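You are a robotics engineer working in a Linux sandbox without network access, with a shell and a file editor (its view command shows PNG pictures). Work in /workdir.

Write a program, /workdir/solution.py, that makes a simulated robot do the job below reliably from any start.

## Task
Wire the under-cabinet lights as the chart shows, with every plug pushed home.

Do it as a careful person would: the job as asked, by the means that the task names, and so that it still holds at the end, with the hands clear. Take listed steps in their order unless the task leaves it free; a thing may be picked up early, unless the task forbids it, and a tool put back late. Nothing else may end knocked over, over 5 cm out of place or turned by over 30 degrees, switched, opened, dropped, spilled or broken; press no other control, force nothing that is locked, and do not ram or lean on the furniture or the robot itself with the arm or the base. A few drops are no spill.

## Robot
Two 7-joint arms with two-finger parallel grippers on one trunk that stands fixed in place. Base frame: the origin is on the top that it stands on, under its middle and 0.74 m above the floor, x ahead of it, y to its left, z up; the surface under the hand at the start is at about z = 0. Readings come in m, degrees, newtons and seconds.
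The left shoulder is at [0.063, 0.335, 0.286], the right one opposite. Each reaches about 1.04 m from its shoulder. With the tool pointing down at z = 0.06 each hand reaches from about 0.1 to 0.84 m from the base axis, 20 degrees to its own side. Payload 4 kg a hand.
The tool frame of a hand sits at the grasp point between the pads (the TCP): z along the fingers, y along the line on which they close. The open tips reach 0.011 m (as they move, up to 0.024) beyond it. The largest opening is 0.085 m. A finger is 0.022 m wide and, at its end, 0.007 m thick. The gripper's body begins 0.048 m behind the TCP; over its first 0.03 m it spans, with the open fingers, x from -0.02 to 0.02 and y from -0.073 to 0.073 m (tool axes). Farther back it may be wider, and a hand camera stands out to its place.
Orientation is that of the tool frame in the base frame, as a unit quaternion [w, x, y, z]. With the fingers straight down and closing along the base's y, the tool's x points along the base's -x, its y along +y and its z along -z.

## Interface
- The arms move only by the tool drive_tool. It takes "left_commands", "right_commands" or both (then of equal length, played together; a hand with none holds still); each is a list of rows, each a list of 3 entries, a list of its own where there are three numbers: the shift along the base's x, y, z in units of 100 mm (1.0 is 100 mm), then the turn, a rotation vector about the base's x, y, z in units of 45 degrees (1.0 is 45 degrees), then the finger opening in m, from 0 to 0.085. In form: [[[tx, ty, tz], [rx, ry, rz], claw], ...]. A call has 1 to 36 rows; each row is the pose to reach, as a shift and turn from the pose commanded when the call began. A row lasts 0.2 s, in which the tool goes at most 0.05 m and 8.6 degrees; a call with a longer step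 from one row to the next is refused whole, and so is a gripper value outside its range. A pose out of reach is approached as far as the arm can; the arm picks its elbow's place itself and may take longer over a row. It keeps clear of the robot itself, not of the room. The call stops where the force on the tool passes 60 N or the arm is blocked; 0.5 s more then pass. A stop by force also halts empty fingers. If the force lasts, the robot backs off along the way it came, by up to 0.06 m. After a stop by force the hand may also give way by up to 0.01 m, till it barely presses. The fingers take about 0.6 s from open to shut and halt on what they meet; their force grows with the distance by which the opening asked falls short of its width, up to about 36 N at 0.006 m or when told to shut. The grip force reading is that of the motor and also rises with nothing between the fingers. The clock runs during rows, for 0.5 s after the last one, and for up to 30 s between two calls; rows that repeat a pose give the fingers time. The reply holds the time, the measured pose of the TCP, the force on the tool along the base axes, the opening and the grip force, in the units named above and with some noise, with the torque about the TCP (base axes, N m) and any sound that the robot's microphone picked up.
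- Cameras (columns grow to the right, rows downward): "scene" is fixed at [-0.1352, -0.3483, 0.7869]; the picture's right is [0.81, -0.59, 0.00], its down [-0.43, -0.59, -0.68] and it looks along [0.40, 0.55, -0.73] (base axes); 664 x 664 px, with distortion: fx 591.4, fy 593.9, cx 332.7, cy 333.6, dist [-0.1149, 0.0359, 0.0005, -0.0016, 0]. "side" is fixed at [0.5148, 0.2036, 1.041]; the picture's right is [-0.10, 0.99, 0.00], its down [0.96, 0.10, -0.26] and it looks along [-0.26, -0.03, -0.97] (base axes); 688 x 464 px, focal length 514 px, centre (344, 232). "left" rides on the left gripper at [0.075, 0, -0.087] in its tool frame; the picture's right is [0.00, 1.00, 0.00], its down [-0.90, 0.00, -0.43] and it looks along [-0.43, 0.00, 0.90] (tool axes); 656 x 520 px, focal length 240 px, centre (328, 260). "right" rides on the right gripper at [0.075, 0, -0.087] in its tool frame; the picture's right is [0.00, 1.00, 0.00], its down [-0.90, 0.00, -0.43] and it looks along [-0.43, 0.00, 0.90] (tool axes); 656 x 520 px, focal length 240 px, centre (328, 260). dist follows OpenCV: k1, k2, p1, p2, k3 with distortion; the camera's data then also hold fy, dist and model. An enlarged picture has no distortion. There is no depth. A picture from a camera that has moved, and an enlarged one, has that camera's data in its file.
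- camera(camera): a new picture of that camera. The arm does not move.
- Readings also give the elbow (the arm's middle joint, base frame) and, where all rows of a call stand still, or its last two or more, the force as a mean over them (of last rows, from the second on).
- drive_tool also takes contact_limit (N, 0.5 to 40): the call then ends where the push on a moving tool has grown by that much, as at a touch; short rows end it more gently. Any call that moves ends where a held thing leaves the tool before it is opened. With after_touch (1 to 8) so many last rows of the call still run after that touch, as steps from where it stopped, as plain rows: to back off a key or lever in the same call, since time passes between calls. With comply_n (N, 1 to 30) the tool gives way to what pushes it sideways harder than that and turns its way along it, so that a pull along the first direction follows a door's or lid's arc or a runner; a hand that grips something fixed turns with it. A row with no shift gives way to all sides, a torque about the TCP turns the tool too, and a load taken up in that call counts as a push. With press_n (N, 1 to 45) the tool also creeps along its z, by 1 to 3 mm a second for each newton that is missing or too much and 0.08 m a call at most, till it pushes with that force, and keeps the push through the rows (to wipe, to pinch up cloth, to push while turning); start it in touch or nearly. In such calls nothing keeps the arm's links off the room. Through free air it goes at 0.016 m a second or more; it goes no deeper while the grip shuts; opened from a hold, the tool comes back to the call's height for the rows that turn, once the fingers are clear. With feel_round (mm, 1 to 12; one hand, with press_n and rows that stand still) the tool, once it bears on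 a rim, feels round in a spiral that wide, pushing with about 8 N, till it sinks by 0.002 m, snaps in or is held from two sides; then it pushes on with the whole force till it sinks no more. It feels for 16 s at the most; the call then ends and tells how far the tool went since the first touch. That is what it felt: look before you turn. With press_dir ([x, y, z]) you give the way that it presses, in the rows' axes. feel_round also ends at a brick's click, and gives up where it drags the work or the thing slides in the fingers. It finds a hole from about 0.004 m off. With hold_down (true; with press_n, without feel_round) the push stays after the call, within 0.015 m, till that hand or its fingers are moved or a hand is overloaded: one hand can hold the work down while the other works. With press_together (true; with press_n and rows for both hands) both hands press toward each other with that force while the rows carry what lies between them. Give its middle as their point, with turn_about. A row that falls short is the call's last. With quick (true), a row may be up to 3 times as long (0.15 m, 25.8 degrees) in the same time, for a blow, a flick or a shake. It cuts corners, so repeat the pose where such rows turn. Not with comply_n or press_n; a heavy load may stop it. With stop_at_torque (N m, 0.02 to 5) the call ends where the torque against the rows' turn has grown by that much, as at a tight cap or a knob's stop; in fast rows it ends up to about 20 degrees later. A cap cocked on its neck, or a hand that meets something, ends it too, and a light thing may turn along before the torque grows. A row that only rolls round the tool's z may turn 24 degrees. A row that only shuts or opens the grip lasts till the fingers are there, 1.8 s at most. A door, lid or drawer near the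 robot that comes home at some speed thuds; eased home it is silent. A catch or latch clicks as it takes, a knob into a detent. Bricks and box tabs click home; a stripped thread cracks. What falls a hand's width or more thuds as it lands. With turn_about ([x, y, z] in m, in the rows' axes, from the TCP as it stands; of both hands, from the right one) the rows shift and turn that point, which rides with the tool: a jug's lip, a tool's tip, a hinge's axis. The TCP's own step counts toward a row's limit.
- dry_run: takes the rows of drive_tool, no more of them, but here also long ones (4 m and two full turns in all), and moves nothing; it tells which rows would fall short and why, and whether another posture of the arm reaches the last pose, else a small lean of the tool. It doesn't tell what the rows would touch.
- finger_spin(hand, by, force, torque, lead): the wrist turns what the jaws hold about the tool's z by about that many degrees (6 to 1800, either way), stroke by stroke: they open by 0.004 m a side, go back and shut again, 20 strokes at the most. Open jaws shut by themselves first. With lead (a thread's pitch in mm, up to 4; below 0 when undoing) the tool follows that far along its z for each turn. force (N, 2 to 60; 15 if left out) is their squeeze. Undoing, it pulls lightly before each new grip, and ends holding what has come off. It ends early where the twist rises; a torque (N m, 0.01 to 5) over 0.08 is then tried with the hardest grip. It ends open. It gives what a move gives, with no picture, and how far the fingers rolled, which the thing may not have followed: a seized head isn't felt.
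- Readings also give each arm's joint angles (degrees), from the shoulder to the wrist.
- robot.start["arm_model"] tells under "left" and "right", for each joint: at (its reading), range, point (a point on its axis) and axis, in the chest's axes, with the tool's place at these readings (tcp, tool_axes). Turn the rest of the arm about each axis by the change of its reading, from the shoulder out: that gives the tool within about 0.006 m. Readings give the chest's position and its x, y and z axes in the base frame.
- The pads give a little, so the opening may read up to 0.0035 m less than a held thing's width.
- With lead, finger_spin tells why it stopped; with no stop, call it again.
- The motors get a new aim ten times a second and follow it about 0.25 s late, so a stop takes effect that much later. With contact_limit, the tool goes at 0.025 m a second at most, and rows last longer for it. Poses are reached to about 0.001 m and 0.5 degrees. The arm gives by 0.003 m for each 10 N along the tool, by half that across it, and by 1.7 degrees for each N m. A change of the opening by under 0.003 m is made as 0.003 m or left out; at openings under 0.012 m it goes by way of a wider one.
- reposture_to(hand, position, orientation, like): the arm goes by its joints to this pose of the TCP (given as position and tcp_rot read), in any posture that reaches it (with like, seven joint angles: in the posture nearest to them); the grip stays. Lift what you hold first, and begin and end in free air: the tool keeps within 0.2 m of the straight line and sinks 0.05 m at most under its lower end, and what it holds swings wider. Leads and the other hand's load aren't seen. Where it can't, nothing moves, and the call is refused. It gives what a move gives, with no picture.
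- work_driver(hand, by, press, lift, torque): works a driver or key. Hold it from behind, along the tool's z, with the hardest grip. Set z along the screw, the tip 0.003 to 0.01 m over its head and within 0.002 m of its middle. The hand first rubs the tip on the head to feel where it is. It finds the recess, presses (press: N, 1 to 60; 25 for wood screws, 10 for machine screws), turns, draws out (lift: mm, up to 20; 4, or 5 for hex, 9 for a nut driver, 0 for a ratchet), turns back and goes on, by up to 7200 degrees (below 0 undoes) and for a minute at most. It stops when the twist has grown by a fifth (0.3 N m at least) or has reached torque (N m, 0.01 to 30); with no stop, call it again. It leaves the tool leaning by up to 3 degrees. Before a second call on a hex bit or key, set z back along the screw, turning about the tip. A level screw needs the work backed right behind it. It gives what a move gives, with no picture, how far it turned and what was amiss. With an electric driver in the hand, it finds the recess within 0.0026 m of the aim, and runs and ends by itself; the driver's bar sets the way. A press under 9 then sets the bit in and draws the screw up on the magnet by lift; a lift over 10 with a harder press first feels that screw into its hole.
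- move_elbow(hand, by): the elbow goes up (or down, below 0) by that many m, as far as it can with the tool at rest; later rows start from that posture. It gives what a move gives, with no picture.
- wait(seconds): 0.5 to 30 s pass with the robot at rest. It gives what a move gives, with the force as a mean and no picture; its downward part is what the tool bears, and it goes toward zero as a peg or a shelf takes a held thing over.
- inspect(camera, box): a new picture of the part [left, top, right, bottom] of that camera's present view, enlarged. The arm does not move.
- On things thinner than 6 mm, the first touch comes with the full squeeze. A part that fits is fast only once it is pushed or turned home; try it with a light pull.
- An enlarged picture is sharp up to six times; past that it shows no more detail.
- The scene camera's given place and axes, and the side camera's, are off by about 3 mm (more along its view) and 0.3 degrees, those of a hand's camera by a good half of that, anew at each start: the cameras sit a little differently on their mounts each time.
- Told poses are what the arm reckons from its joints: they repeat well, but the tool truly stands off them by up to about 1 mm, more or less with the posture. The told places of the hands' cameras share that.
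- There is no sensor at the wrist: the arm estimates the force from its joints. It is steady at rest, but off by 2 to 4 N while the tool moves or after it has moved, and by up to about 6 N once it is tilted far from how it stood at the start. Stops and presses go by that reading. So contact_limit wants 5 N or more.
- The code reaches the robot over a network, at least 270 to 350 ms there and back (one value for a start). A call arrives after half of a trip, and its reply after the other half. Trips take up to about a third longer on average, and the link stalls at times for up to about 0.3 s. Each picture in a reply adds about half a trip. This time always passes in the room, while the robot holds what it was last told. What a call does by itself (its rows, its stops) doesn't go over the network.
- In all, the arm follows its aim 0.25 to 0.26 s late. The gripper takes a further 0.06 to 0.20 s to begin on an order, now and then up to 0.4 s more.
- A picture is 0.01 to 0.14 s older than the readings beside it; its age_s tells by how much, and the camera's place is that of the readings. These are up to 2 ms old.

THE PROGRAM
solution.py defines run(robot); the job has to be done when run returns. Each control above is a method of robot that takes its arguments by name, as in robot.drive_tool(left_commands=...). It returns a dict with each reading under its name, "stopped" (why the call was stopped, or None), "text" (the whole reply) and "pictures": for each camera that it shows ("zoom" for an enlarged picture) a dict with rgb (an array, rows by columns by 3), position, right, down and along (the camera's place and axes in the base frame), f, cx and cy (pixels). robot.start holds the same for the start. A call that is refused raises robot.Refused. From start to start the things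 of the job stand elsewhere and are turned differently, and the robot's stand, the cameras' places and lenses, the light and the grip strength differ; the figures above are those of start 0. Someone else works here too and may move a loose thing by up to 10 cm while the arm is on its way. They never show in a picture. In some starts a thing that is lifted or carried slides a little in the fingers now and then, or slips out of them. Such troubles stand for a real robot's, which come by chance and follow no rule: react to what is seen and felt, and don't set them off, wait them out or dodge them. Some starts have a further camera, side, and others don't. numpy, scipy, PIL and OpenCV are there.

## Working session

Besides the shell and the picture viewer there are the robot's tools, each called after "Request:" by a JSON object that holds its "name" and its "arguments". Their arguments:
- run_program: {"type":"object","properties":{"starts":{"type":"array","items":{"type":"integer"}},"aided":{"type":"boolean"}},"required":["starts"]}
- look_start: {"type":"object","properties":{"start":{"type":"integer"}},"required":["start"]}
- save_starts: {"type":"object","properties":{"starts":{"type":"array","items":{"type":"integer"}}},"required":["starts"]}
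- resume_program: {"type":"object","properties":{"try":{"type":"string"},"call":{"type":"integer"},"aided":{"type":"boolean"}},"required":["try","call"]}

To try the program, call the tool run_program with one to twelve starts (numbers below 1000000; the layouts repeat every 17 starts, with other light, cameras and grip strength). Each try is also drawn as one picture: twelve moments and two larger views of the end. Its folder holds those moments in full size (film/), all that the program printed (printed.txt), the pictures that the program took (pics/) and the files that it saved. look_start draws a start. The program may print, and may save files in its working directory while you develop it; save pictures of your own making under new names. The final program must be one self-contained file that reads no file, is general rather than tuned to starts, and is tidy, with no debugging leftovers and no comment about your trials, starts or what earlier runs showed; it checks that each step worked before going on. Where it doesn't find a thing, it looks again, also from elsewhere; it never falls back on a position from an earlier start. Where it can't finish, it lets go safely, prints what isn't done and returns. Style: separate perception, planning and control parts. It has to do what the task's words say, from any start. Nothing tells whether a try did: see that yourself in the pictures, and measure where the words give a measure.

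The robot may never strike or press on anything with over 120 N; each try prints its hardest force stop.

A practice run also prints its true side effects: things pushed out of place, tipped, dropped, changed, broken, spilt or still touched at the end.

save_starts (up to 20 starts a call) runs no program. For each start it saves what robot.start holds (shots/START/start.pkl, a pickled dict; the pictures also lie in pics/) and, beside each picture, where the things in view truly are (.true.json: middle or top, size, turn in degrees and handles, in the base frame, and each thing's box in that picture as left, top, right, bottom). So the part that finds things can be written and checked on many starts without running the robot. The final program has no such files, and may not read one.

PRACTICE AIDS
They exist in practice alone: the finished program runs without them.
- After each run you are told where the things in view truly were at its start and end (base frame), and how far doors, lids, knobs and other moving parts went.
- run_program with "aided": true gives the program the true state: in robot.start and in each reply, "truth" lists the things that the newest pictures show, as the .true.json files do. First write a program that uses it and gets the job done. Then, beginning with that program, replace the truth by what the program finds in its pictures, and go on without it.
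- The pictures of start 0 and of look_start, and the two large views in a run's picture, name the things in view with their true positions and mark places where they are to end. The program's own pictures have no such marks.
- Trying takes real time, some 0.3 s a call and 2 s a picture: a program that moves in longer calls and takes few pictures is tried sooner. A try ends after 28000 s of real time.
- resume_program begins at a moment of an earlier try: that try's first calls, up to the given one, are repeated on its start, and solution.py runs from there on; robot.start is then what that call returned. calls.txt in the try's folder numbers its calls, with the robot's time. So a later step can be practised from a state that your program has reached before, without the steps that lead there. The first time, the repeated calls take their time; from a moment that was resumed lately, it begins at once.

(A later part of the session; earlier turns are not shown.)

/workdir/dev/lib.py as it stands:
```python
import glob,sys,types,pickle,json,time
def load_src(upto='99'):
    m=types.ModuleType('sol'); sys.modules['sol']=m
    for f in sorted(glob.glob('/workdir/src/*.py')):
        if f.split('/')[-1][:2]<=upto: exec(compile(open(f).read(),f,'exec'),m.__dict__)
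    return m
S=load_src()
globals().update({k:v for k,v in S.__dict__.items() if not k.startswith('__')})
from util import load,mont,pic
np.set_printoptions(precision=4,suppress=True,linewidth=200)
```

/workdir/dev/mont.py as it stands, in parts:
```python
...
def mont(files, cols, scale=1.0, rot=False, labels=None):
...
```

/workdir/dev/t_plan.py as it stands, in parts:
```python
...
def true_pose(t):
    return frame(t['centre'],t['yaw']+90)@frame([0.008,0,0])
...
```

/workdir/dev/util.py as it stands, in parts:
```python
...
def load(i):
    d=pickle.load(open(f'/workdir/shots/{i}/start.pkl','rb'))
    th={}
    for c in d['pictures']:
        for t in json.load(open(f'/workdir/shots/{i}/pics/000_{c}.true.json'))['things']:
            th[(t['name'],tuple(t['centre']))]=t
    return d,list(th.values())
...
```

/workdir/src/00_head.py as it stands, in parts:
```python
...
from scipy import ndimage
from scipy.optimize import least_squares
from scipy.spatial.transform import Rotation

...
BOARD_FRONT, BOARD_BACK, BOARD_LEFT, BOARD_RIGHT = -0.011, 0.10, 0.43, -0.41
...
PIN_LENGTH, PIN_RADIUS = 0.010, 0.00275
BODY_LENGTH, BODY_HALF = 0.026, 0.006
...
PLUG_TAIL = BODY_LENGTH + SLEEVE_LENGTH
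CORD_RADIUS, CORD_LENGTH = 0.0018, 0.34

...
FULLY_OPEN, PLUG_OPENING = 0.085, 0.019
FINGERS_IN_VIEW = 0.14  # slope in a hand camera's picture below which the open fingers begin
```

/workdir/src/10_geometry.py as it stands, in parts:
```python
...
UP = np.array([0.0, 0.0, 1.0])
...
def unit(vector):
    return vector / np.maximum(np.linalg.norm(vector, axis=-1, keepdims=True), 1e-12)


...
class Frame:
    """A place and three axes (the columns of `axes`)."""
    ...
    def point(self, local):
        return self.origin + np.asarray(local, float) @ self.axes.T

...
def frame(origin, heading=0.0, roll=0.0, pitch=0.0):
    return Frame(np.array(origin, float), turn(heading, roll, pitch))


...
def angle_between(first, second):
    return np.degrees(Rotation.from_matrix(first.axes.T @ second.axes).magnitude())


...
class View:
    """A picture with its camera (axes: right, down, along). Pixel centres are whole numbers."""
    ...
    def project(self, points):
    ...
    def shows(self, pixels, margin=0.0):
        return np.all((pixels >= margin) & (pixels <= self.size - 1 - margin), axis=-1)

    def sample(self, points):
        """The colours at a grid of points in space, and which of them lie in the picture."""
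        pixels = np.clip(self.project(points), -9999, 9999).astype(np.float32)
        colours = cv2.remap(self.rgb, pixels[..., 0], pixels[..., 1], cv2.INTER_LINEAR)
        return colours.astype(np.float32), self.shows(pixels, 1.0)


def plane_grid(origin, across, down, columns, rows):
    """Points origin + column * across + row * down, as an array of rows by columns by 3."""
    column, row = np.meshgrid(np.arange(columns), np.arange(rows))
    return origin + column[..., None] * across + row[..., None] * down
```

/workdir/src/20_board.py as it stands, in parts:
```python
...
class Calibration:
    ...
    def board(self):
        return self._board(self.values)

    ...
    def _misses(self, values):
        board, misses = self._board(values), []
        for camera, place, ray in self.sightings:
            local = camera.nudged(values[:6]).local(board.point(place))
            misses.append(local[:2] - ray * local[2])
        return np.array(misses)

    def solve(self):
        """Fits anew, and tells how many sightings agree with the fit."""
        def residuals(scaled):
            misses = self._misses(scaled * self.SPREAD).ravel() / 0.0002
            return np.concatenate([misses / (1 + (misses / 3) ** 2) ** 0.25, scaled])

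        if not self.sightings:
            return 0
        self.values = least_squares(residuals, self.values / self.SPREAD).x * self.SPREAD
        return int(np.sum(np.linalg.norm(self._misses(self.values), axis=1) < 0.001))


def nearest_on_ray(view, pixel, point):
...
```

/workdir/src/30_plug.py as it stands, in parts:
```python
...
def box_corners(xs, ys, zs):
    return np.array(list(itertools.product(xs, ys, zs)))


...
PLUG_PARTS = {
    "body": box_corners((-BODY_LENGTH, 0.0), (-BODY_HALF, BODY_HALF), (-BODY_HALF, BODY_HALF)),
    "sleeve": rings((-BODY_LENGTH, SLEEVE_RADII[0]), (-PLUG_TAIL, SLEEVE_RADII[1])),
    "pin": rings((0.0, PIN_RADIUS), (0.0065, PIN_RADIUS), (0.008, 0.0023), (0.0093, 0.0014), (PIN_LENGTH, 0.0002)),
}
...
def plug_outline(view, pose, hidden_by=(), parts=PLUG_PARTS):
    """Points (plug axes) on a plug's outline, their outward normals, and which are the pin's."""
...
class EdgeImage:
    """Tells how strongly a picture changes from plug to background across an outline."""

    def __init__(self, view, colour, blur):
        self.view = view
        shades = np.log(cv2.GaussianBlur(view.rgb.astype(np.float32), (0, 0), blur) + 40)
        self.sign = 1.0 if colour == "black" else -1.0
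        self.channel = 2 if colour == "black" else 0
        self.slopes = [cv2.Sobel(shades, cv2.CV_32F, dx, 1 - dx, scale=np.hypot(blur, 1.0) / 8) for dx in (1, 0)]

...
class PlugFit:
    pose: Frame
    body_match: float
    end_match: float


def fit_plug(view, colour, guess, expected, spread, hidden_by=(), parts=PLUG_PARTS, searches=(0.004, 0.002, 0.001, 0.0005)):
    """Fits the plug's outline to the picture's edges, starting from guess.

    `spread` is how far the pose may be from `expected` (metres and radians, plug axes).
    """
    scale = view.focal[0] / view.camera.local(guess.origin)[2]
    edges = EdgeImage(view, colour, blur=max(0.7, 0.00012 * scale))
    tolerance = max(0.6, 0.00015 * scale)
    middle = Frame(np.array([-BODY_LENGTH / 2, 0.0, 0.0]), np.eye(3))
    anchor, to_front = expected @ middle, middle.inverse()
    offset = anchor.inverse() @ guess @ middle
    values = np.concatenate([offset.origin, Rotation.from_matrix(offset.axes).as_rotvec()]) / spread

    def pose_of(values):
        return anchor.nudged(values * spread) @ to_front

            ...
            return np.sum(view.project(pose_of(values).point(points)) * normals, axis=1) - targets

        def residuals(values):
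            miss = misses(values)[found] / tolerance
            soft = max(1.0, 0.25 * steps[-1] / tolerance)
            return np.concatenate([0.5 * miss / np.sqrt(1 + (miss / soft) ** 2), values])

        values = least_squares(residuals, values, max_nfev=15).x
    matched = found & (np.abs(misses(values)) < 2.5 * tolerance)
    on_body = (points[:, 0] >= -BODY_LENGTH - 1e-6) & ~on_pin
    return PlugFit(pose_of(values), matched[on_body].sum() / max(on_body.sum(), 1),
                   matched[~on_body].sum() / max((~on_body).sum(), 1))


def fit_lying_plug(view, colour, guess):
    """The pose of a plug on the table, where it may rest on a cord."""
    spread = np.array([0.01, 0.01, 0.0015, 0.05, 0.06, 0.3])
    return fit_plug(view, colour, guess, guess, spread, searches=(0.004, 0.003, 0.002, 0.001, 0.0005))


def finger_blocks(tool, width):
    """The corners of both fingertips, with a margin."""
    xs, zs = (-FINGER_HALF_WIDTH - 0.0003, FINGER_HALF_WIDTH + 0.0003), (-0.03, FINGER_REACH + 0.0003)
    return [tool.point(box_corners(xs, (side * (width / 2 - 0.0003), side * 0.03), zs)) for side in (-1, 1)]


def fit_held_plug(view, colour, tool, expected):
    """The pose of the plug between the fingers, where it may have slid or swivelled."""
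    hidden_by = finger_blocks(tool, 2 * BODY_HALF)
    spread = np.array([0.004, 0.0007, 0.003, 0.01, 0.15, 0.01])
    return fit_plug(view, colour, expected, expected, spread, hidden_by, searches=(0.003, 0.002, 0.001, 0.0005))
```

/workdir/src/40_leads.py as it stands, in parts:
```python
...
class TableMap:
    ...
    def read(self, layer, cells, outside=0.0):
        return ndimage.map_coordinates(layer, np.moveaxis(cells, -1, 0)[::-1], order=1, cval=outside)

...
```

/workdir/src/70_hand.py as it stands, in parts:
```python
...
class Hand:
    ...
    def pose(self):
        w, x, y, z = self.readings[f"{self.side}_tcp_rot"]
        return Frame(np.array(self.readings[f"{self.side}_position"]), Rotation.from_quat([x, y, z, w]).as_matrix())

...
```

```bash
cd /workdir; python3 - <<'E'
p='/workdir/src/10_geometry.py'; s=open(p).read()
s+='''def robust_fit(misses_of, values, soft, rounds=6):
    """Makes both the misses and the values small; misses far beyond `soft` hardly count."""
    for _ in range(rounds):
        misses = misses_of(values)
        slopes = np.column_stack([(misses_of(values + step) - misses) / 1e-4 for step in 1e-4 * np.eye(len(values))])
        weighted = slopes.T / (1 + (misses / soft) ** 2)
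        values = values - np.linalg.solve(weighted @ slopes + np.eye(len(values)), weighted @ misses + values)
    return values


'''
open(p,'w').write(s)
p='/workdir/src/30_plug.py'; s=open(p).read()
a=s.index("        def residuals(values):"); b=s.index("    matched = found &")
s=s[:a]+'''        values = robust_fit(lambda values: 0.5 * misses(values)[found] / tolerance, values,
                            soft=max(0.5, 0.125 * steps[-1] / tolerance), rounds=4)
'''+s[b:]
open(p,'w').write(s)
p='/workdir/src/20_board.py'; s=open(p).read()
a=s.index("        def residuals(scaled):"); b=s.index("        return int(np.sum(np.linalg.norm(self._misses")
s=s[:a]+'''        if not self.sightings:
            return 0
        for soft in (30.0, 3.0):
            self.values = self.SPREAD * robust_fit(lambda scaled: self._misses(scaled * self.SPREAD).ravel() / 0.0002,
                                                   self.values / self.SPREAD, soft, rounds=3)
'''+s[b:]
open(p,'w').write(s)
p='/workdir/src/00_head.py'; s=open(p).read()
s=s.replace("from scipy.optimize import least_squares\n","").replace("0.0018, 0.34","0.0018, 0.42")
open(p,'w').write(s)
E
cd dev; python3 t_survey.py 006_start0 006_start8 006_start9
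```

```text
006_start0 left black 0 [0.3293 0.238  0.0052] [ 1.3638  0.1979 -0.7877] 0.5 {1: (20, 0.404), None: (38, 0.468)}
006_start0 left black 1 [0.3343 0.1818 0.0045] [ 1.3141 -1.1186 -1.4462] -1.0 {0: (20, 0.4), None: (37, 0.468)}
006_start0 left black 2 [0.3626 0.434  0.0059] [25.7938 -0.5898 -0.6792] -179.9 {None: (74, 0.468)}
006_start0 left black 3 [0.3994 0.4849 0.0052] [ 0.3295  1.4826 -0.8483] 2.9 {2: (40, 0.444), None: (33, 0.468)}
   t 0.3 0.5 0.6
006_start0 left white 0 [ 0.313  -0.0133  0.0056] [ 2.256  -1.3336 -0.3907] -1.9 {2: (72, 0.36), 1: (15, 0.408), 4: (25, 0.452), None: (15, 0.468)}
006_start0 left white 1 [ 0.2961 -0.0741  0.0054] [ 2.7364 -1.5362 -0.6833] 0.4 {4: (140, 0.152), 0: (16, 0.408), 3: (97, 0.424), None: (25, 0.468)}
006_start0 left white 2 [0.372  0.1102 0.0053] [ 2.4019 -0.59   -0.5611] -1.9 {0: (30, 0.376), 3: (18, 0.408), None: (33, 0.468)}
006_start0 left white 3 [0.3606 0.0547 0.0058] [ 2.3938 -2.1433 -0.2078] -2.1 {2: (19, 0.408), 1: (24, 0.444), 4: (144, 0.468), None: (16, 0.468)}
006_start0 left white 4 [ 0.3123 -0.1616  0.0057] [ 3.0508 -2.9006 -0.3265] -2.0 {1: (139, 0.152), 0: (26, 0.452), 3: (120, 0.468), None: (15, 0.468)}
006_start0 left white 5 [ 0.2902 -0.2145  0.0056] [ 3.575  -3.0767 -0.3878] -3.3 {None: (53, 0.468)}
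   t 1.4 0.5 0.9
006_start0 right black 0 [0.3283 0.2413 0.0048] [ 0.9704  3.4723 -1.1838] 4.5 {1: (41, 0.448), None: (29, 0.468)}
006_start0 right black 1 [0.3072 0.182  0.0057] [25.7793 -0.9655  0.3221] 178.1 {None: (122, 0.468)}
006_start0 right black 2 [0.3875 0.4313 0.006 ] [-1.0354  2.6462  0.0161] -2.4 {None: (44, 0.468)}
006_start0 right black 3 [0.3728 0.4928 0.0055] [27.3474 -4.0001 -0.4423] 179.7 {None: (64, 0.468)}
   t 0.2 0.8 0.6
006_start0 right white 0 [0.3713 0.1137 0.0055] [ 1.0522  2.5756 -0.5663] 1.8 {1: (32, 0.372), 2: (18, 0.404), None: (33, 0.468)}
006_start0 right white 1 [ 0.3125 -0.0102  0.005 ] [ 1.4849  1.5928 -0.913 ] 0.8 {0: (31, 0.372), 4: (18, 0.404), 5: (25, 0.444), None: (16, 0.468)}
006_start0 right white 2 [0.3598 0.0585 0.005 ] [ 0.7595  1.3224 -0.9985] 1.3 {0: (19, 0.404), 4: (23, 0.44), None: (31, 0.468)}
006_start0 right white 3 [ 0.2901 -0.2106  0.0051] [ 1.8122  0.2861 -0.7779] -1.3 {4: (29, 0.356), 5: (19, 0.404), None: (33, 0.468)}
006_start0 right white 4 [ 0.2953 -0.0716  0.0051] [ 1.4753  0.6734 -0.8718] -0.4 {5: (139, 0.152), 3: (29, 0.356), 1: (18, 0.404), 2: (25, 0.44), None: (19, 0.468)}
006_start0 right white 5 [ 0.3117 -0.1588  0.0053] [ 1.5275 -0.498  -0.6925] -1.1 {4: (140, 0.152), 3: (19, 0.404), 1: (25, 0.448), None: (15, 0.468)}
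   t 1.6 0.5 0.9
006_start8 left black 0 [0.3522 0.1953 0.0043] [ 0.2565  1.1216 -1.6849] 1.6 {2: (13, 0.42), 3: (51, 0.356), 1: (20, 0.404), None: (18, 0.468)}
006_start8 left black 1 [0.3819 0.1475 0.0056] [ 0.2205  0.1712 -0.4435] 0.5 {2: (22, 0.46), 3: (25, 0.38), 0: (20, 0.404), None: (12, 0.468)}
006_start8 left black 2 [0.3235 0.0407 0.0053] [-0.1409 -0.4563 -0.7107] -1.0 {3: (18, 0.404), 0: (14, 0.42), 1: (24, 0.46), None: (13, 0.468)}
006_start8 left black 3 [0.3375 0.0956 0.0048] [ 0.6291  0.6355 -1.1739] 1.8 {2: (17, 0.404), 1: (26, 0.384), None: (32, 0.468)}
   t 0.3 0.5 0.6
006_start8 left white 0 [ 0.3181 -0.1409  0.0061] [-0.3141 -0.8935  0.0478] 1.0 {1: (18, 0.404), 3: (23, 0.412), 2: (31, 0.468), None: (13, 0.468)}
006_start8 left white 1 [ 0.3465 -0.1908  0.0051] [-0.2255 -1.7167 -1.008 ] -2.4 {3: (38, 0.328), 2: (29, 0.376), 0: (18, 0.404), None: (32, 0.468)}
006_start8 left white 2 [ 0.3887 -0.3361  0.0058] [ 0.607  -1.6431 -0.2283] -1.7 {1: (29, 0.38), 3: (18, 0.404), 0: (28, 0.468), None: (13, 0.468)}
006_start8 left white 3 [ 0.384  -0.2801  0.0058] [ 0.9424 -1.8723 -0.2276] -1.0 {1: (39, 0.328), 2: (17, 0.404), 0: (19, 0.416), None: (30, 0.468)}
006_start8 left white 4 [ 0.3091 -0.4173  0.0048] [ 1.0857 -3.9335 -1.029 ] -3.7 {None: (49, 0.468)}
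   t 1.3 0.5 0.7
006_start8 right black 0 [0.3244 0.0423 0.0049] [ 0.3118  1.3283 -1.1458] 0.5 {2: (19, 0.4), 1: (12, 0.416), None: (11, 0.468)}
006_start8 right black 1 [0.3536 0.1967 0.0053] [ 2.0288  1.644  -0.7011] 1.3 {2: (37, 0.348), 0: (11, 0.42), 3: (36, 0.44), None: (14, 0.468)}
006_start8 right black 2 [0.3379 0.0971 0.0048] [ 0.5978  2.2561 -1.259 ] 0.2 {0: (18, 0.404), 3: (36, 0.416), None: (32, 0.468)}
006_start8 right black 3 [0.3611 0.1344 0.0058] [24.3413 -0.6178 -0.4741] -178.6 {None: (81, 0.468)}
   t 0.2 0.8 0.6
006_start8 right white 0 [ 0.3886 -0.3354  0.0053] [ 0.6375 -0.9337 -0.6656] -1.9 {5: (33, 0.384), 1: (19, 0.404), 4: (35, 0.468), None: (15, 0.468)}
006_start8 right white 1 [ 0.3839 -0.2786  0.0056] [ 0.8702 -0.3854 -0.4136] -0.3 {5: (39, 0.332), 0: (20, 0.404), 4: (21, 0.416), None: (32, 0.468)}
006_start8 right white 2 [ 0.3123 -0.4707  0.005 ] [ 0.3638 -1.2749 -0.9796] -2.2 {3: (20, 0.404), None: (34, 0.468)}
006_start8 right white 3 [ 0.3085 -0.4142  0.0056] [ 0.4743 -0.808  -0.4252] -1.1 {2: (19, 0.404), None: (33, 0.468)}
006_start8 right white 4 [ 0.3183 -0.1395  0.0056] [ 0.5948  0.2953 -0.4008] 0.0 {5: (17, 0.404), 1: (21, 0.416), 0: (36, 0.468), None: (16, 0.468)}
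006_start8 right white 5 [ 0.3465 -0.1884  0.0061] [0.763  0.4044 0.0967] -0.2 {1: (39, 0.332), 4: (18, 0.404), None: (36, 0.468)}
   t 1.6 0.6 0.9
006_start9 left black 0 [ 0.3107 -0.0857  0.0048] [ 0.7654  1.7726 -1.2325] 0.9 {1: (80, 0.224), 2: (19, 0.404), None: (33, 0.468)}
006_start9 left black 1 [0.4335 0.0087 0.0051] [ 0.4066  0.5024 -0.869 ] 0.1 {4: (94, 0.216), 0: (80, 0.22), 3: (19, 0.404), None: (33, 0.468)}
006_start9 left black 2 [ 0.2558 -0.0957  0.0053] [ 0.5485  0.6787 -0.7853] 0.8 {4: (21, 0.388), 0: (19, 0.4), None: (11, 0.468)}
006_start9 left black 3 [0.3835 0.0353 0.0048] [ 0.6257  1.5996 -1.2237] 1.6 {0: (111, 0.192), 4: (115, 0.196), 1: (18, 0.404), None: (11, 0.468)}
006_start9 left black 4 [ 0.3139 -0.0985  0.006 ] [-12.4726  -0.1957  -0.1687] -4.8 {1: (97, 0.216), 2: (25, 0.388), None: (47, 0.468)}
   t 0.2 0.5 0.8
006_start9 left white 0 [0.5757 0.05   0.006 ] [1.2898 0.3827 0.0024] -1.4 {2: (33, 0.356), 3: (18, 0.404), 1: (36, 0.424), None: (37, 0.468)}
006_start9 left white 1 [0.7148 0.0018 0.006 ] [ 0.3267  0.1863 -0.0307] -1.3 {2: (19, 0.404), 0: (94, 0.416), 3: (26, 0.448), None: (17, 0.468)}
006_start9 left white 2 [0.6623 0.0224 0.0058] [ 0.7001  0.8512 -0.2012] 0.7 {3: (36, 0.348), 0: (32, 0.356), 1: (20, 0.404), None: (36, 0.468)}
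006_start9 left white 3 [0.521  0.0376 0.0057] [ 0.8657 -0.004  -0.2719] -1.0 {2: (37, 0.344), 0: (20, 0.404), 1: (25, 0.444), None: (15, 0.468)}
006_start9 left white 4 [ 0.9213 -0.0079  0.0062] [25.0526 -0.3857 -0.3478] -179.3 {None: (93, 0.468)}
   t 1.5 0.5 0.8
006_start9 right black 0 [0.4317 0.009  0.0045] [-0.1134  2.1546 -1.6251] 1.5 {None: (58, 0.468)}
   t 0.2 0.3 0.1
006_start9 right white 0 [0.6616 0.0229 0.0053] [ 0.9328  1.6561 -0.6843] 0.7 {5: (33, 0.36), 1: (31, 0.36), 4: (18, 0.404), None: (33, 0.468)}
006_start9 right white 1 [0.5749 0.0497 0.0065] [1.1561 1.1815 0.6026] -0.0 {0: (32, 0.36), 5: (20, 0.404), None: (31, 0.468)}
006_start9 right white 2 [0.9744 0.0263 0.0057] [ 1.2033 -1.6138 -0.2567] -1.4 {3: (22, 0.404), None: (40, 0.468)}
006_start9 right white 3 [0.919  0.0182 0.0059] [ 1.1216 -1.2242 -0.1323] -1.2 {2: (25, 0.404), None: (39, 0.468)}
006_start9 right white 4 [0.7147 0.0017 0.0054] [ 0.1743  0.3143 -0.6017] -1.1 {0: (18, 0.408), 5: (28, 0.448), None: (18, 0.468)}
006_start9 right white 5 [0.5196 0.037  0.0056] [ 0.6115  1.4667 -0.4284] 0.8 {0: (35, 0.36), 1: (18, 0.404), 4: (26, 0.448), None: (17, 0.468)}
   t 0.7 0.6 0.9
```

View /workdir/dev/m_006_start0_right.png

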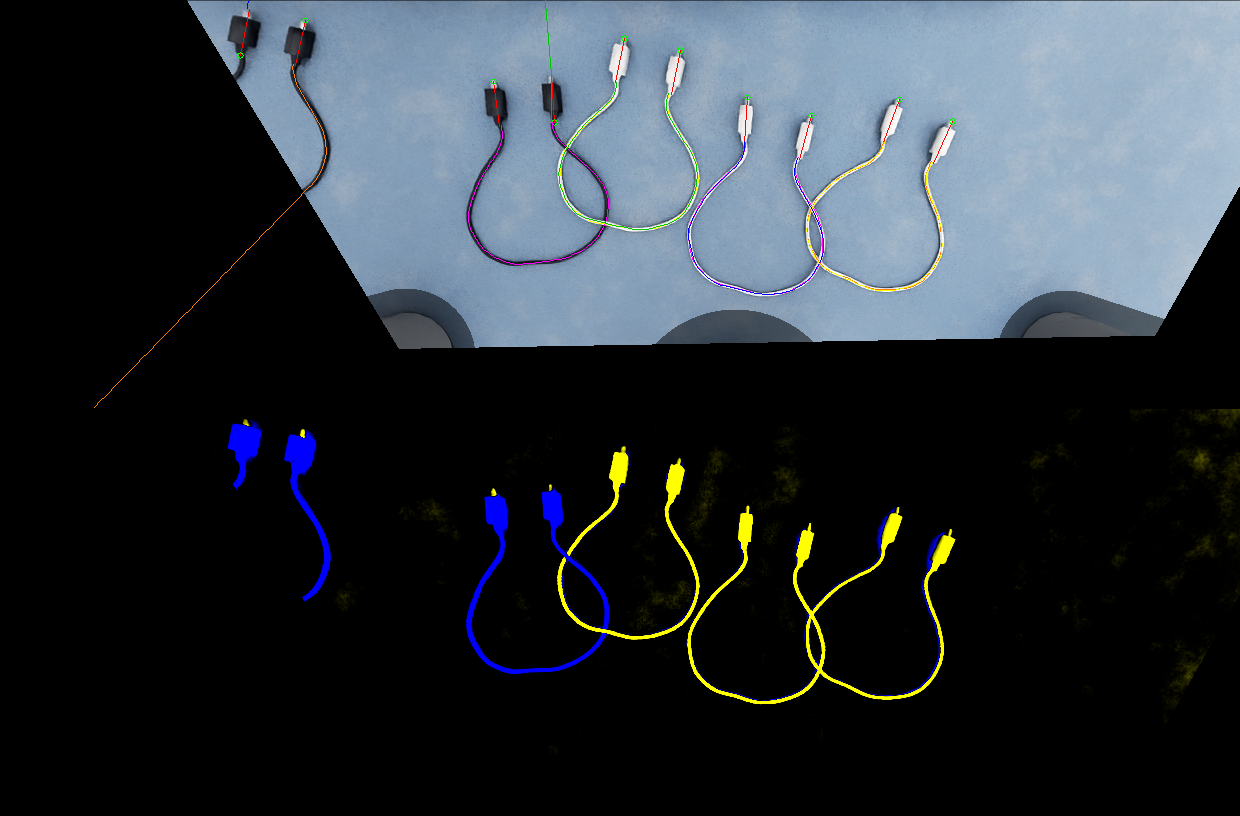

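```bash
cd /workdir/dev; cat > t_crop.py <<'E'
from lib import *
from t_plan import true_pose
ims=[]
for run in sys.argv[1:]:
    D=pickle.load(open(f'../runs/{run}/survey.pkl','rb'))
    for h,(vs,b,truth) in D.items():
        views=[View(v[0],Frame(v[1],v[2]),v[3],v[4]) for v in vs]
        for t in truth:
            if t['name']!='black plug': continue
            P=true_pose(t); v=max(views,key=lambda view: np.min(view.size / 2 - np.abs(view.project(P.origin) - view.size / 2)))
            c=v.project(P.point([-0.013,0,0]))
            if not v.shows(c,30): continue
            x,y=np.int32(c)-40; 
            im=cv2.getRectSubPix(v.rgb,(80,80),(float(x+40),float(y+40)))
            im=cv2.resize(im[...,::-1],None,fx=3,fy=3,interpolation=cv2.INTER_CUBIC)
            pts,n,pin=plug_outline(v,P)
            for q in (v.project(P.point(pts))-[x+0.5,y+0.5]+0.5)*3-0.5:
                pass
            ims.append(im)
cv2.imwrite('m0.png',mont(ims,6))
E
python3 t_crop.py 006_start0 006_start8 006_start9
```

```text
(no output)
```

View /workdir/dev/m0.png

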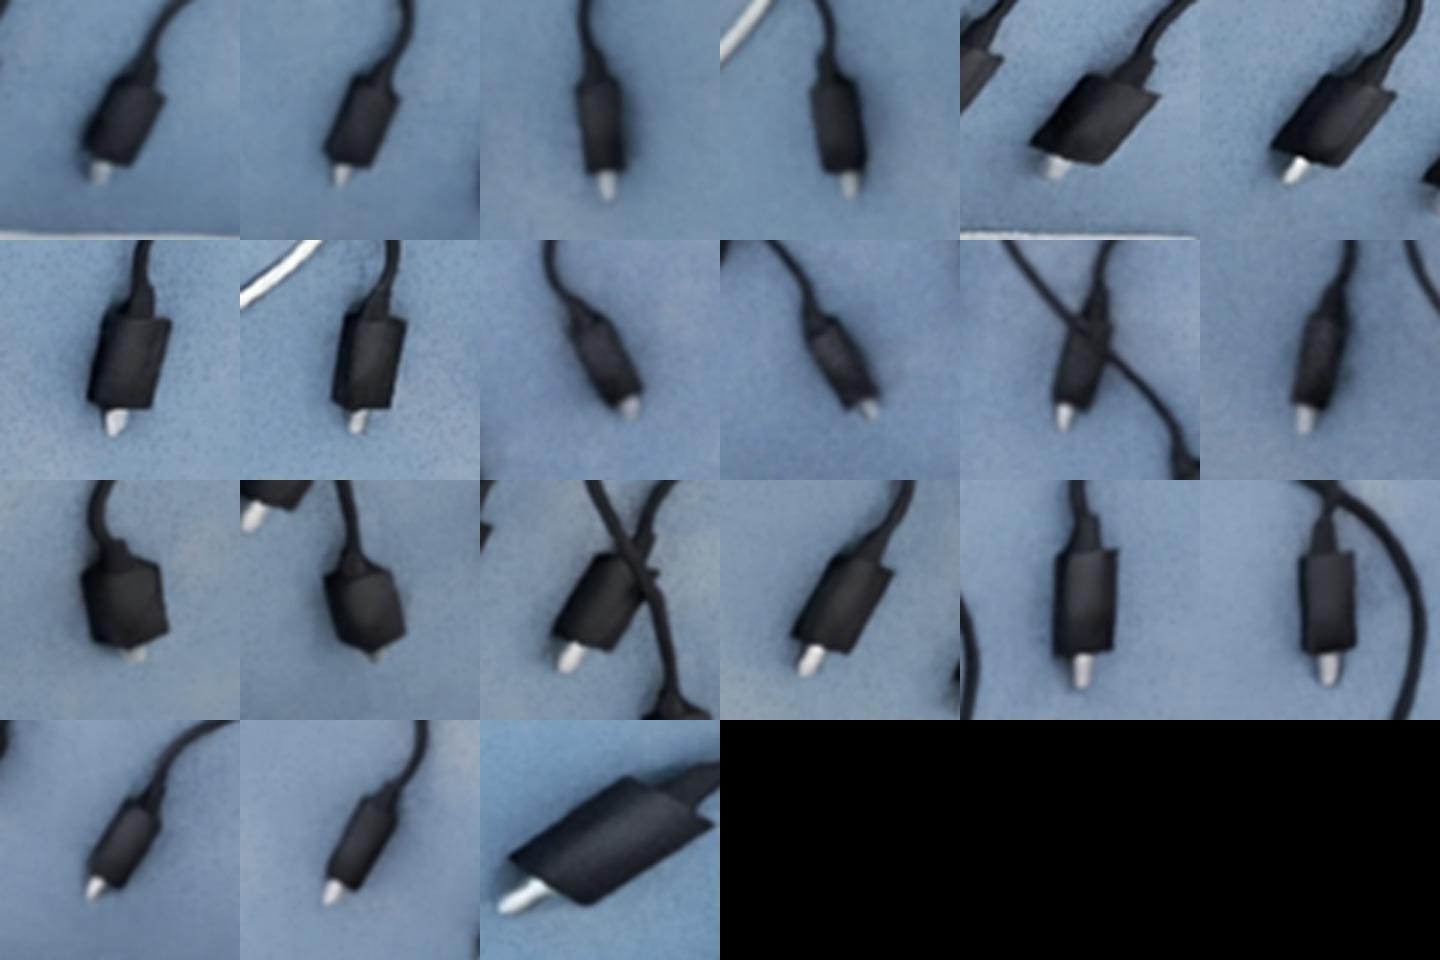

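```bash
cd /workdir; cat > src/40_leads.py <<'E'
# =============================================================================
# Perception: the leads on the table
# =============================================================================

COLOURS = ("black", "white")


@dataclass(eq=False)
class Plug:
    """A plug, loose or in a socket. `doubts` tells how much speaks against each other plug as its mate."""
    colour: str
    pose: Frame
    socket: str = None
    mate: "Plug" = None
    cord: np.ndarray = None
    doubts: dict = field(default_factory=dict)
    mishaps: int = 0

    @property
    def middle(self):
        return self.pose.point([-BODY_LENGTH / 2, 0.0, 0.0])

    @property
    def tail(self):
        return self.pose.point([-PLUG_TAIL, 0.0, 0.0])

    @property
    def certainty(self):
        return min((doubt for other, doubt in self.doubts.items() if other is not self.mate), default=np.inf)

    def lies_like(self, other):
        return np.linalg.norm(self.middle - other.middle) < 0.014 and angle_between(self.pose, other.pose) < 35


def patch(xs, ys, z, step=0.001):
    """A grid of points on a level rectangle."""
    columns, rows = (int(round((high - low) / step)) + 1 for low, high in (xs, ys))
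    return plane_grid(np.array([xs[0], ys[0], z]), np.array([step, 0, 0]), np.array([0, step, 0]), columns, rows)


class TableMap:
    """The table before the board as seen from one place: how white and how black each cell is."""
    CELL, HEIGHT = 0.001, 0.004

    def __init__(self, views, board, pillars, centre=(-0.21, 0.0), reach=(0.24, 0.66)):
        self.views, self.board = views, board
        self.low = np.array(centre[:2]) - reach
        columns, rows = np.ceil(np.array(reach) / self.CELL).astype(int) * 2
        self.grid = plane_grid(board.point([*self.low, self.HEIGHT]), board.axes[:, 0] * self.CELL,
                               board.axes[:, 1] * self.CELL, columns, rows)
        self.seen = np.zeros((rows, columns), bool)
        self.layers = {colour: np.zeros((rows, columns), np.float32) for colour in COLOURS}
        for view in views:
            self._paint(view, pillars)

    def _paint(self, view, pillars):
        colours, seen = view.sample(self.grid)
        local = view.camera.local(self.grid)
        seen &= local[..., 1] < FINGERS_IN_VIEW * local[..., 2]
        seen &= self.board.local(self.grid)[..., 0] < BOARD_FRONT - 0.002
        sight = self.grid[..., :2] - view.camera.origin[:2]
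        for centre, radius in pillars:
            offset = centre - view.camera.origin[:2]
            share = np.clip(sight @ offset / np.maximum(np.sum(sight ** 2, axis=-1), 1e-9), 0, 1)
            seen &= np.linalg.norm(sight * share[..., None] - offset, axis=-1) > radius
        if seen.sum() < 100:
            return
        table = np.median(colours[seen], axis=0)
        shade = colours / table
        tint = (shade[..., 0] - shade[..., 2]) / (shade[..., 0] + shade[..., 2] + 0.1)
        neutral = max((table[2] - table[0]) / (table[2] + table[0]), 0.1)
        whiteness = np.clip((shade[..., 0] - 1.08) / 0.4, 0, 1) * np.clip(2.5 * tint / neutral - 0.3, 0, 1)
        self.layers["white"][seen] = whiteness[seen]
        self.layers["black"][seen] = np.clip((0.68 - shade[..., 2]) / 0.25, 0, 1)[seen]
        self.seen |= seen

    def cells(self, points):
        """Where points in space show in the map (column, row), parallax included."""
        eye = self.views[0].camera.origin
        flat = eye + (points - eye) * (self.HEIGHT - eye[2]) / (points[..., 2:] - eye[2])
        return (self.board.local(flat)[..., :2] - self.low) / self.CELL

    def points(self, cells, height):
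        """The points at that height which show in these cells."""
        eye = self.views[0].camera.origin
        cells = np.asarray(cells, float)
        flat = self.board.point(np.concatenate([self.low + cells * self.CELL,
                                                np.full_like(cells[..., :1], self.HEIGHT)], axis=-1))
        return eye + (flat - eye) * (height - eye[2]) / (self.HEIGHT - eye[2])

    def read(self, layer, cells, outside=0.0):
        return ndimage.map_coordinates(layer, np.moveaxis(cells, -1, 0)[::-1], order=1, cval=outside)

    def at(self, layer, points, outside=0.0):
        return self.read(layer, self.cells(points), outside)

    def view_of(self, point):
        """The picture that has this point farthest from its borders."""
        return max(self.views, key=lambda view: np.min(view.size / 2 - np.abs(view.project(point) - view.size / 2)))

    def clutter(self, plug=None, cord=None):
        """Which cells hold something other than that plug and that cord."""
        taken = (np.maximum(self.layers["white"], self.layers["black"]) > 0.7).astype(np.uint8)
        if plug is not None:
            half = BODY_HALF + 0.002
            corners = box_corners((-BODY_LENGTH - 0.002, 0.002), (-half, half), (-BODY_HALF, BODY_HALF))
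            outline = cv2.convexHull(np.int32(np.round(self.cells(plug.pose.point(corners)))))
            cv2.fillConvexPoly(taken, outline, 0)
            ends = self.cells(plug.pose.point([[PIN_LENGTH - 0.002, 0, 0], [0.002 - PLUG_TAIL, 0, 0]]))
            cv2.polylines(taken, [np.int32(np.round(ends))], False, 0, 11)
        if cord is not None:
            cv2.polylines(taken, [np.int32(np.round(self.cells(cord)))], False, 0, 9)
        return cv2.morphologyEx(taken, cv2.MORPH_OPEN, np.ones((2, 2), np.uint8)).astype(np.float32)


def plug_patterns(cell):
    """For each heading: a pattern that answers to a whole plug, and one that covers its body."""
    half = int(0.032 / cell)
    row, column = np.mgrid[-2 * half - 0.5:2 * half + 1, -2 * half - 0.5:2 * half + 1] * cell / 2
    zones = [((-0.012, 0.012), (0.0, 0.005), 1.0), ((-0.012, 0.012), (0.011, 0.015), -0.4),
             ((-0.028, -0.014), (0.0, 0.0025), 0.3), ((-0.027, -0.019), (0.007, 0.011), -0.2),
             ((0.026, 0.031), (0.0, 0.004), -0.2), ((0.018, 0.023), (0.005, 0.009), -0.2)]
    for heading in np.arange(0.0, 360.0, 10.0):
        cos, sin = np.cos(np.radians(heading)), np.sin(np.radians(heading))
        x, y = column * cos + row * sin, np.abs(row * cos - column * sin)
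        masks = [((x > xs[0]) & (x < xs[1]) & (y >= ys[0]) & (y < ys[1])).astype(np.float32) for xs, ys, _ in zones]
        masks = [cv2.resize(mask, None, fx=0.5, fy=0.5, interpolation=cv2.INTER_AREA) for mask in masks]
        yield heading, sum(mask * (zone[2] / mask.sum()) for mask, zone in zip(masks, zones)), masks[0] / masks[0].sum()


def plug_merit(table, colour, fit):
    """How well a fit explains the picture: its outline, a cord at its tail, and a bare pin at its front."""
    def shade(layer, xs, half=0.001):
        return table.at(table.layers[layer], fit.pose.point(patch(xs, (-half, half), 0.0))).max(axis=0).mean()

    merit = fit.body_match + fit.end_match + shade(colour, (-0.042, -0.029), 0.002)
    if colour == "black":
        return merit + 0.5 * shade("white", (0.004, 0.008)) - 0.5 * shade("black", (0.005, 0.009), 0.0)
    return merit + 0.5 - 0.7 * shade("white", (0.013, 0.018), 0.002)


def find_loose_plugs(table, colour, seated=()):
    """All plugs of that colour that lie in the map, the clearest first."""
    layer = cv2.resize(table.layers[colour], None, fx=0.5, fy=0.5, interpolation=cv2.INTER_AREA)
    score, headings = np.zeros_like(layer), np.zeros_like(layer)
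    for heading, whole, body in plug_patterns(2 * table.CELL):
        answer = cv2.filter2D(layer, -1, whole, borderType=cv2.BORDER_CONSTANT)
        answer *= cv2.filter2D(layer, -1, body, borderType=cv2.BORDER_CONSTANT) > 0.55
        headings[answer > score] = heading
        score = np.maximum(score, answer)
    rows, columns = np.nonzero((score == ndimage.maximum_filter(score, 5)) & (score > 0.5))
    rated = []
    for index in np.argsort(-score[rows, columns])[:16]:
        row, column = rows[index], columns[index]
        middle = table.points(2 * np.array([column, row]) + 0.5, BODY_HALF)
        edges = EdgeImage(table.view_of(middle), colour, middle)
        for flip in (0, 180):
            guess = frame(middle, table.board.heading + headings[row, column] + flip) @ frame([BODY_LENGTH / 2, 0, 0])
            fit = fit_lying_plug(edges, guess)
            if fit.body_match > 0.45:
                rated.append((plug_merit(table, colour, fit), Plug(colour, fit.pose)))
    plugs = []
    for merit, plug in sorted(rated, key=lambda entry: -entry[0]):
        if merit > 2.0 and not any(overlap(table, plug, other) for other in [*plugs, *seated]):
            plugs.append(plug)
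    return plugs


def overlap(table, plug, other):
    """Whether the bodies of two plugs show in the same place."""
    spine = patch((-BODY_LENGTH + 0.004, -0.004), (0.0, 0.0), 0.0, 0.002)[0]
    first, second = table.cells(plug.pose.point(spine)), table.cells(other.pose.point(spine))
    return np.linalg.norm(first[:, None] - second, axis=-1).min() * table.CELL < 0.006


class CordTracer:
    """Follows a cord from a plug through the map, keeping all smooth ways open at crossings."""
    STEP, BEAM, HOPELESS = 4.0, 500, 120.0
    BENDS = np.radians([0, 4, -4, 8, -8, 13, -13, 19, -19, 27, -27, 36, -36])

    def __init__(self, table, colour):
        self.table = table
        own = table.layers[colour]
        other = table.layers["white" if colour == "black" else "black"]
        likeness = np.clip(cv2.GaussianBlur(own, (0, 0), 1.0) / 0.85, 0, 1)
        covered = cv2.dilate(other, np.ones((3, 3), np.uint8))
        self.toll = np.where(table.seen, 4.0 * (1 - likeness) ** 2 * (1 - 0.85 * covered), 0.5).astype(np.float32)

    def _exit(self, plug):
        """Where and which way the cord leaves a plug in the map, and how much longer its droop makes it look."""
        tail, middle = self.table.cells(plug.tail), self.table.cells(plug.middle)
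        foot = self.table.cells(plug.tail * [1, 1, 0] + CORD_RADIUS * UP)
        droop = np.dot(foot - tail, unit(tail - middle)) * self.table.CELL - (plug.tail[2] - CORD_RADIUS) ** 2 / 0.11
        return tail, np.arctan2(*(tail - middle)[::-1]), droop

    def trace(self, plug, others):
        """(cost, the cord's points) for each other plug that the cord may end at, and under None for no end."""
        tail, angle, droop = self._exit(plug)
        places = tail + np.linspace(-2, 2, 5)[:, None] * [-np.sin(angle), np.cos(angle)]
        angles, bends, costs = np.full(5, angle), np.zeros(5), np.zeros(5)
        history, endings = [(places, np.arange(5))], {}
        exits = [self._exit(other) for other in others]
        stride = self.STEP * self.table.CELL
        for count in range(1, int((CORD_LENGTH + 0.05) / stride)):
            parents = np.repeat(np.arange(len(places)), len(self.BENDS))
            new_bends = np.tile(self.BENDS, len(places))
            angles = angles[parents] + new_bends
            strides = self.STEP * np.column_stack([np.cos(angles), np.sin(angles)])
            places = places[parents] + strides
            tolls = self.table.read(self.toll, np.stack([places, places - strides / 2]), 0.5).mean(axis=0)
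            costs = costs[parents] + tolls + (new_bends / 0.3) ** 2 + ((new_bends - bends[parents]) / 0.3) ** 2
            order = np.argsort(costs)
            keys = np.round(np.column_stack([places / 1.5, angles % (2 * np.pi) / 0.14])[order]) @ [1e7, 1e3, 1]
            keep = order[np.sort(np.unique(keys, return_index=True)[1])[:self.BEAM]]
            places, angles, bends, costs = places[keep], angles[keep], new_bends[keep], costs[keep]
            history.append((places, parents[keep]))
            if count * stride < CORD_LENGTH:
                endings[None] = (costs.min(), count, costs.argmin())
            for other, (end, end_angle, end_droop) in zip(others, exits):
                spread = 0.008 if plug.socket or other.socket else 0.005
                misfit = ((count * stride - droop - end_droop - CORD_LENGTH) / spread) ** 2
                totals = (costs + min(misfit, 12 + 0.1 * misfit, 50) + np.sum((places - end) ** 2, axis=1) / 4
                          + 10 * (1 + np.cos(angles - end_angle)))
                if totals.min() < endings.get(other, (self.HOPELESS,))[0]:
                    endings[other] = (totals.min(), count, totals.argmin())
        return {other: (cost, self._walk_back(history, count, index)) for other, (cost, count, index) in endings.items()}

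    def _walk_back(self, history, count, index):
        cells = []
        for places, parents in history[count::-1]:
            cells.append(places[index])
            index = parents[index]
        return self.table.points(np.array(cells[::-1]), CORD_RADIUS)


def pairings(plugs):
    """All ways to pair these plugs off; a plug paired with None has its mate out of sight."""
    if not plugs:
        yield []
        return
    for mate in [None, *plugs[1:]]:
        for rest in pairings([plug for plug in plugs[1:] if plug is not mate]):
            yield [(plugs[0], mate), *rest]


def pair_off(table, plugs, earlier, expected):
    """Gives each plug its mate and cord, from the cords in the map and from what was known earlier.

    `earlier` maps a plug to its earlier self; `expected` is how many plugs there must be.
    """
    tracer = CordTracer(table, plugs[0].colour)
    traces = {plug: tracer.trace(plug, [other for other in plugs if other is not plug]) for plug in plugs}
    known = {plug: earlier[plug].doubts for plug in plugs if plug in earlier}
    still_there = set(earlier.values())

    def remembered(plug, mate):
        doubts = known.get(plug, {})
        if earlier.get(mate) in doubts:
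            return doubts[earlier[mate]]
        return min((doubt for other, doubt in doubts.items() if other not in still_there), default=0.0)

    def cost(plug, mate):
        if mate is None:
            seen = min(traces[plug][None][0], 40) + (15 if len(plugs) != expected else 60)
        else:
            seen = min(traces[a].get(b, (tracer.HOPELESS,))[0] for a, b in ((plug, mate), (mate, plug)))
        return seen + 0.2 * min(remembered(plug, mate), 80)

    costs = {(plug, mate): cost(plug, mate) for plug in plugs for mate in [None, *plugs] if mate is not plug}
    totals = {}
    for pairing in pairings(plugs):
        pairs = pairing + [(mate, plug) for plug, mate in pairing if mate is not None]
        total = sum(costs[pair] for pair in pairs)
        for pair in pairs:
            totals[pair] = min(total, totals.get(pair, np.inf))
    best = min(totals.values())
    for plug in plugs:
        plug.doubts = {mate: total - best for (one, mate), total in totals.items() if one is plug}
        plug.mate = min(plug.doubts, key=plug.doubts.get)
        forward, backward = traces[plug].get(plug.mate), traces.get(plug.mate, {}).get(plug)
        plug.cord = forward[1] if forward else backward[1][::-1] if backward else traces[plug][None][1]


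def find_leads(table, colour, before, seated, expected):
    """The loose plugs of a colour, paired off among themselves and with the seated ones that lack a seated mate."""
    loose = find_loose_plugs(table, colour, seated)[:expected + 2]
    waiting = [plug for plug in seated if plug.colour == colour and not (plug.mate and plug.mate.socket)]
    earlier = {plug: plug for plug in waiting}
    for plug, old in itertools.product(loose, before):
        if old.colour == colour and plug.lies_like(old) and plug not in earlier and old not in earlier.values():
            earlier[plug], plug.mishaps = old, old.mishaps
    if loose or waiting:
        pair_off(table, loose + waiting, earlier, expected + len(waiting))
    return loose


def finger_room(table, plug):
    """How high the fingertips must stay to take a loose plug, or None where it is covered or hemmed in."""
    clutter = table.clutter(plug)
    bulky = cv2.morphologyEx(clutter, cv2.MORPH_OPEN, cv2.getStructuringElement(cv2.MORPH_ELLIPSE, (7, 7)))
    ground = frame(plug.pose.origin * [1, 1, 0], plug.pose.heading)

    def area(layer, xs, ys, z=TableMap.HEIGHT):
        return np.array([table.at(layer, ground.point(patch(xs, ys, z) * [1, side, 1])).sum() for side in (1, -1)])

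    other = table.layers["white" if plug.colour == "black" else "black"]
    if area(other, (-0.025, -0.003), (0.0, 0.004), 2 * BODY_HALF).sum() > 18:
        return None
    if area(bulky, (-0.027, -0.003), (0.008, 0.018)).max() > 10 or area(clutter, (-0.028, -0.001), (0.008, 0.012)).min() > 4:
        return None
    return HIGH_TIPS if area(clutter, (-0.029, -0.001), (0.008, 0.019)).max() > 3 else LOW_TIPS


def find_cord(table, colour, point, heading):
    """The point of the cord that runs by near the given one, or None."""
    across = frame(point, heading)
    strip = patch((-0.003, 0.003), (-0.012, 0.012), 0.0)
    profile = ndimage.uniform_filter1d(table.at(table.layers[colour], across.point(strip)).mean(axis=1), 3)
    best = np.argmax(profile - 15 * np.abs(strip[:, 0, 1]))
    return across.point([0.0, strip[best, 0, 1], 0.0]) if profile[best] > 0.45 else None


E
python3 - <<'E'
p='/workdir/src/30_plug.py'; s=open(p).read()
s=s.replace('''    def __init__(self, view, colour, blur):
        self.view = view
''','''    def __init__(self, view, colour, near):
        self.view = view
        self.scale = view.focal[0] / view.camera.local(near)[2]
        blur = max(0.7, 0.00012 * self.scale)
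''')
s=s.replace('''def fit_plug(view, colour, guess, expected, spread, hidden_by=(), parts=PLUG_PARTS, searches=(0.004, 0.002, 0.001, 0.0005)):''','''def fit_plug(edges, guess, expected, spread, searches, hidden_by=(), parts=PLUG_PARTS):''')
s=s.replace('''    scale = view.focal[0] / view.camera.local(guess.origin)[2]
    edges = EdgeImage(view, colour, blur=max(0.7, 0.00012 * scale))
''','''    view, scale = edges.view, edges.scale
''')
a=s.index("def fit_lying_plug"); b=s.index("def finger_blocks")
s=s[:a]+'''def fit_lying_plug(edges, guess):
    """The pose of a plug on the table, where it may rest on a cord."""
    spread = np.array([0.01, 0.01, 0.0006, 0.05, 0.05, 0.3])
    return fit_plug(edges, guess, guess, spread, (0.004, 0.003, 0.002, 0.001, 0.0005))


'''+s[b:]
a=s.index("def fit_held_plug")
s=s[:a]+'''def fit_held_plug(view, colour, tool, expected):
    """The pose of the plug between the fingers, where it may have slid or swivelled, or None."""
    edges, hidden_by = EdgeImage(view, colour, expected.origin), finger_blocks(tool, 2 * BODY_HALF)
    searches = (0.003, 0.002, 0.001, 0.0005)
    best = fit_plug(edges, expected, expected, np.array([0.003, 0.0007, 0.001, 0.01, 0.04, 0.01]), searches, hidden_by)
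    if min(best.body_match, best.end_match) < 0.7:
        spread = np.array([0.006, 0.0007, 0.003, 0.01, 0.2, 0.01])
        for slide, pitch in itertools.product((0.0, 0.005, -0.005, 0.01, -0.01), (0, 15, -15)):
            guess = expected @ frame([slide - BODY_LENGTH / 2, 0, 0], pitch=pitch) @ frame([BODY_LENGTH / 2, 0, 0])
            fit = fit_plug(edges, guess, expected, spread, searches, hidden_by)
            best = fit if fit.match > best.match + 0.05 else best
    return best if best.match > 0.45 else None


'''
s=s.replace('''    end_match: float

''','''    end_match: float

    @property
    def match(self):
        return (self.body_match + self.end_match) / 2

''',1)
open(p,'w').write(s)
p='/workdir/src/00_head.py'; s=open(p).read()
s=s.replace("0.0018, 0.42","0.0018, 0.404")
s=s.replace("FINGERS_IN_VIEW =","LOW_TIPS, HIGH_TIPS = 0.002, 0.0048  # over the table; the high ones pass over a cord\nFINGERS_IN_VIEW =")
open(p,'w').write(s)
E
cd dev; cat > t_survey.py <<'E'
from lib import *
import sys
from t_plan import true_pose
PILLARS=[(np.array([0.06,0.33]),0.07),(np.array([0.06,-0.33]),0.07),(np.array([0,0.]),0.11)]
def draw(table,plugs,layers=False):
    im=np.zeros(table.seen.shape+(3,),np.uint8)
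    for v in table.views:
        c,s=v.sample(table.grid); im[s]=c[s]
    im[~table.seen]//=2
    im=np.ascontiguousarray(im[...,::-1])
    lay=np.dstack([table.layers['black'],table.layers['white'],table.layers['white']])*255
    lay=np.ascontiguousarray(lay.astype(np.uint8))
    done=[]
    for k,p in enumerate(plugs):
        a,b=table.cells(p.pose.point([0.01,0,0])),table.cells(p.tail)
        cv2.line(im,tuple(np.int32(a)),tuple(np.int32(b)),(0,0,255),1); cv2.circle(im,tuple(np.int32(a)),3,(0,255,0),1)
        if p.cord is not None and p.mate not in done and not (p.socket and p.mate and p.mate.socket):
            cv2.polylines(im,[np.int32(np.round(table.cells(p.cord)))],False,[(255,0,255),(0,200,0),(0,128,255),(255,0,0),(0,255,255)][len(done)%5],1); done.append(p)
    f=lambda x: np.ascontiguousarray(np.transpose(x,(1,0,2))[::-1,::-1])
    return np.vstack([f(im),f(lay)]) if layers else f(im)
if __name__=='__main__':
  for run in sys.argv[1:]:
    D=pickle.load(open(f'../runs/{run}/survey.pkl','rb'))
    for h,(vs,b,truth) in D.items():
        views=[View(v[0],Frame(v[1],v[2]),v[3],v[4]) for v in vs]; board=Frame(*b)
        table=TableMap(views,board,PILLARS)
        T=[true_pose(t) for t in truth if 'plug' in t['name']]
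        allp=[]
        for col,n in (('black',4),('white',6)):
            P=find_leads(table,col,[],[],n); allp+=P; out=[]
            for p in P:
                t=min(T,key=lambda t:np.linalg.norm(t.origin-p.pose.origin)); i=[k for k,x in enumerate(T) if x is t][0]; p.i=i
            for p in P:
                t=T[p.i]
                out.append(f"{p.i}-{p.mate.i if p.mate else None} c{p.certainty:.0f} e{np.linalg.norm(p.pose.origin-t.origin)*1000:.0f} r{finger_room(table,p)}")
            print(run,h,col,' | '.join(out))
        cv2.imwrite(f'm_{run}_{h}.png',draw(table,allp,True))
E
time python3 t_survey.py 006_start0 006_start8 006_start9
```

```text
006_start0 left black 2-3 c113 e1 r0.002 | 3-2 c113 e2 r0.002 | 1-0 c112 e1 r0.002 | 0-1 c112 e1 r0.002
006_start0 left white 6-7 c44 e3 r0.002 | 7-6 c44 e3 r0.002 | 5-4 c89 e3 r0.002 | 4-5 c89 e2 r0.002 | 8-None c44 e4 r0.002 | 9-None c68 e4 r0.002
006_start0 right black 2-3 c25 e3 r0.002 | 3-2 c25 e2 r0.002 | 1-None c190 e4 r0.002
006_start0 right white 4-5 c110 e3 r0.002 | 9-8 c92 e2 r0.002 | 6-7 c92 e2 r0.002 | 5-4 c110 e1 r0.002 | 7-6 c92 e2 r0.002 | 8-9 c92 e1 r0.002
006_start8 left black 3-2 c29 e1 r0.002 | 2-3 c29 e1 r0.0048 | 0-1 c29 e1 r0.002 | 1-0 c29 e0 r0.002
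006_start8 left white 4-5 c28 e1 r0.002 | 5-4 c28 e2 r0.002 | 7-6 c25 e2 r0.002 | 6-7 c25 e2 r0.002 | 8-None c185 e3 r0.002
006_start8 right black 3-2 c25 e1 r0.002 | 2-3 c25 e1 r0.0048 | 0-1 c25 e2 r0.002 | 1-0 c25 e2 r0.002
006_start8 right white 7-6 c61 e1 r0.002 | 6-7 c61 e1 r0.002 | 9-8 c116 e1 r0.002 | 8-9 c116 e1 r0.002 | 5-4 c61 e1 r0.002 | 4-5 c61 e1 r0.002
006_start9 left black 3-2 c115 e1 r0.002 | 0-1 c114 e1 r0.002 | 1-0 c114 e2 r0.0048 | 2-3 c115 e2 r0.002
006_start9 left white 5-4 c26 e1 r0.002 | 7-6 c21 e0 r0.002 | 6-7 c21 e1 r0.002 | 4-5 c26 e1 r0.002 | 8-None c184 e1 r0.002
006_start9 right black 3-None cinf e1 r0.002
006_start9 right white 6-7 c92 e2 r0.002 | 5-4 c92 e2 r0.002 | 7-6 c92 e1 r0.002 | 4-5 c92 e2 r0.002 | 9-8 c117 e2 r0.002 | 8-9 c117 e2 r0.002
real	0m25.122s
user	0m24.286s
sys	0m0.481s
```

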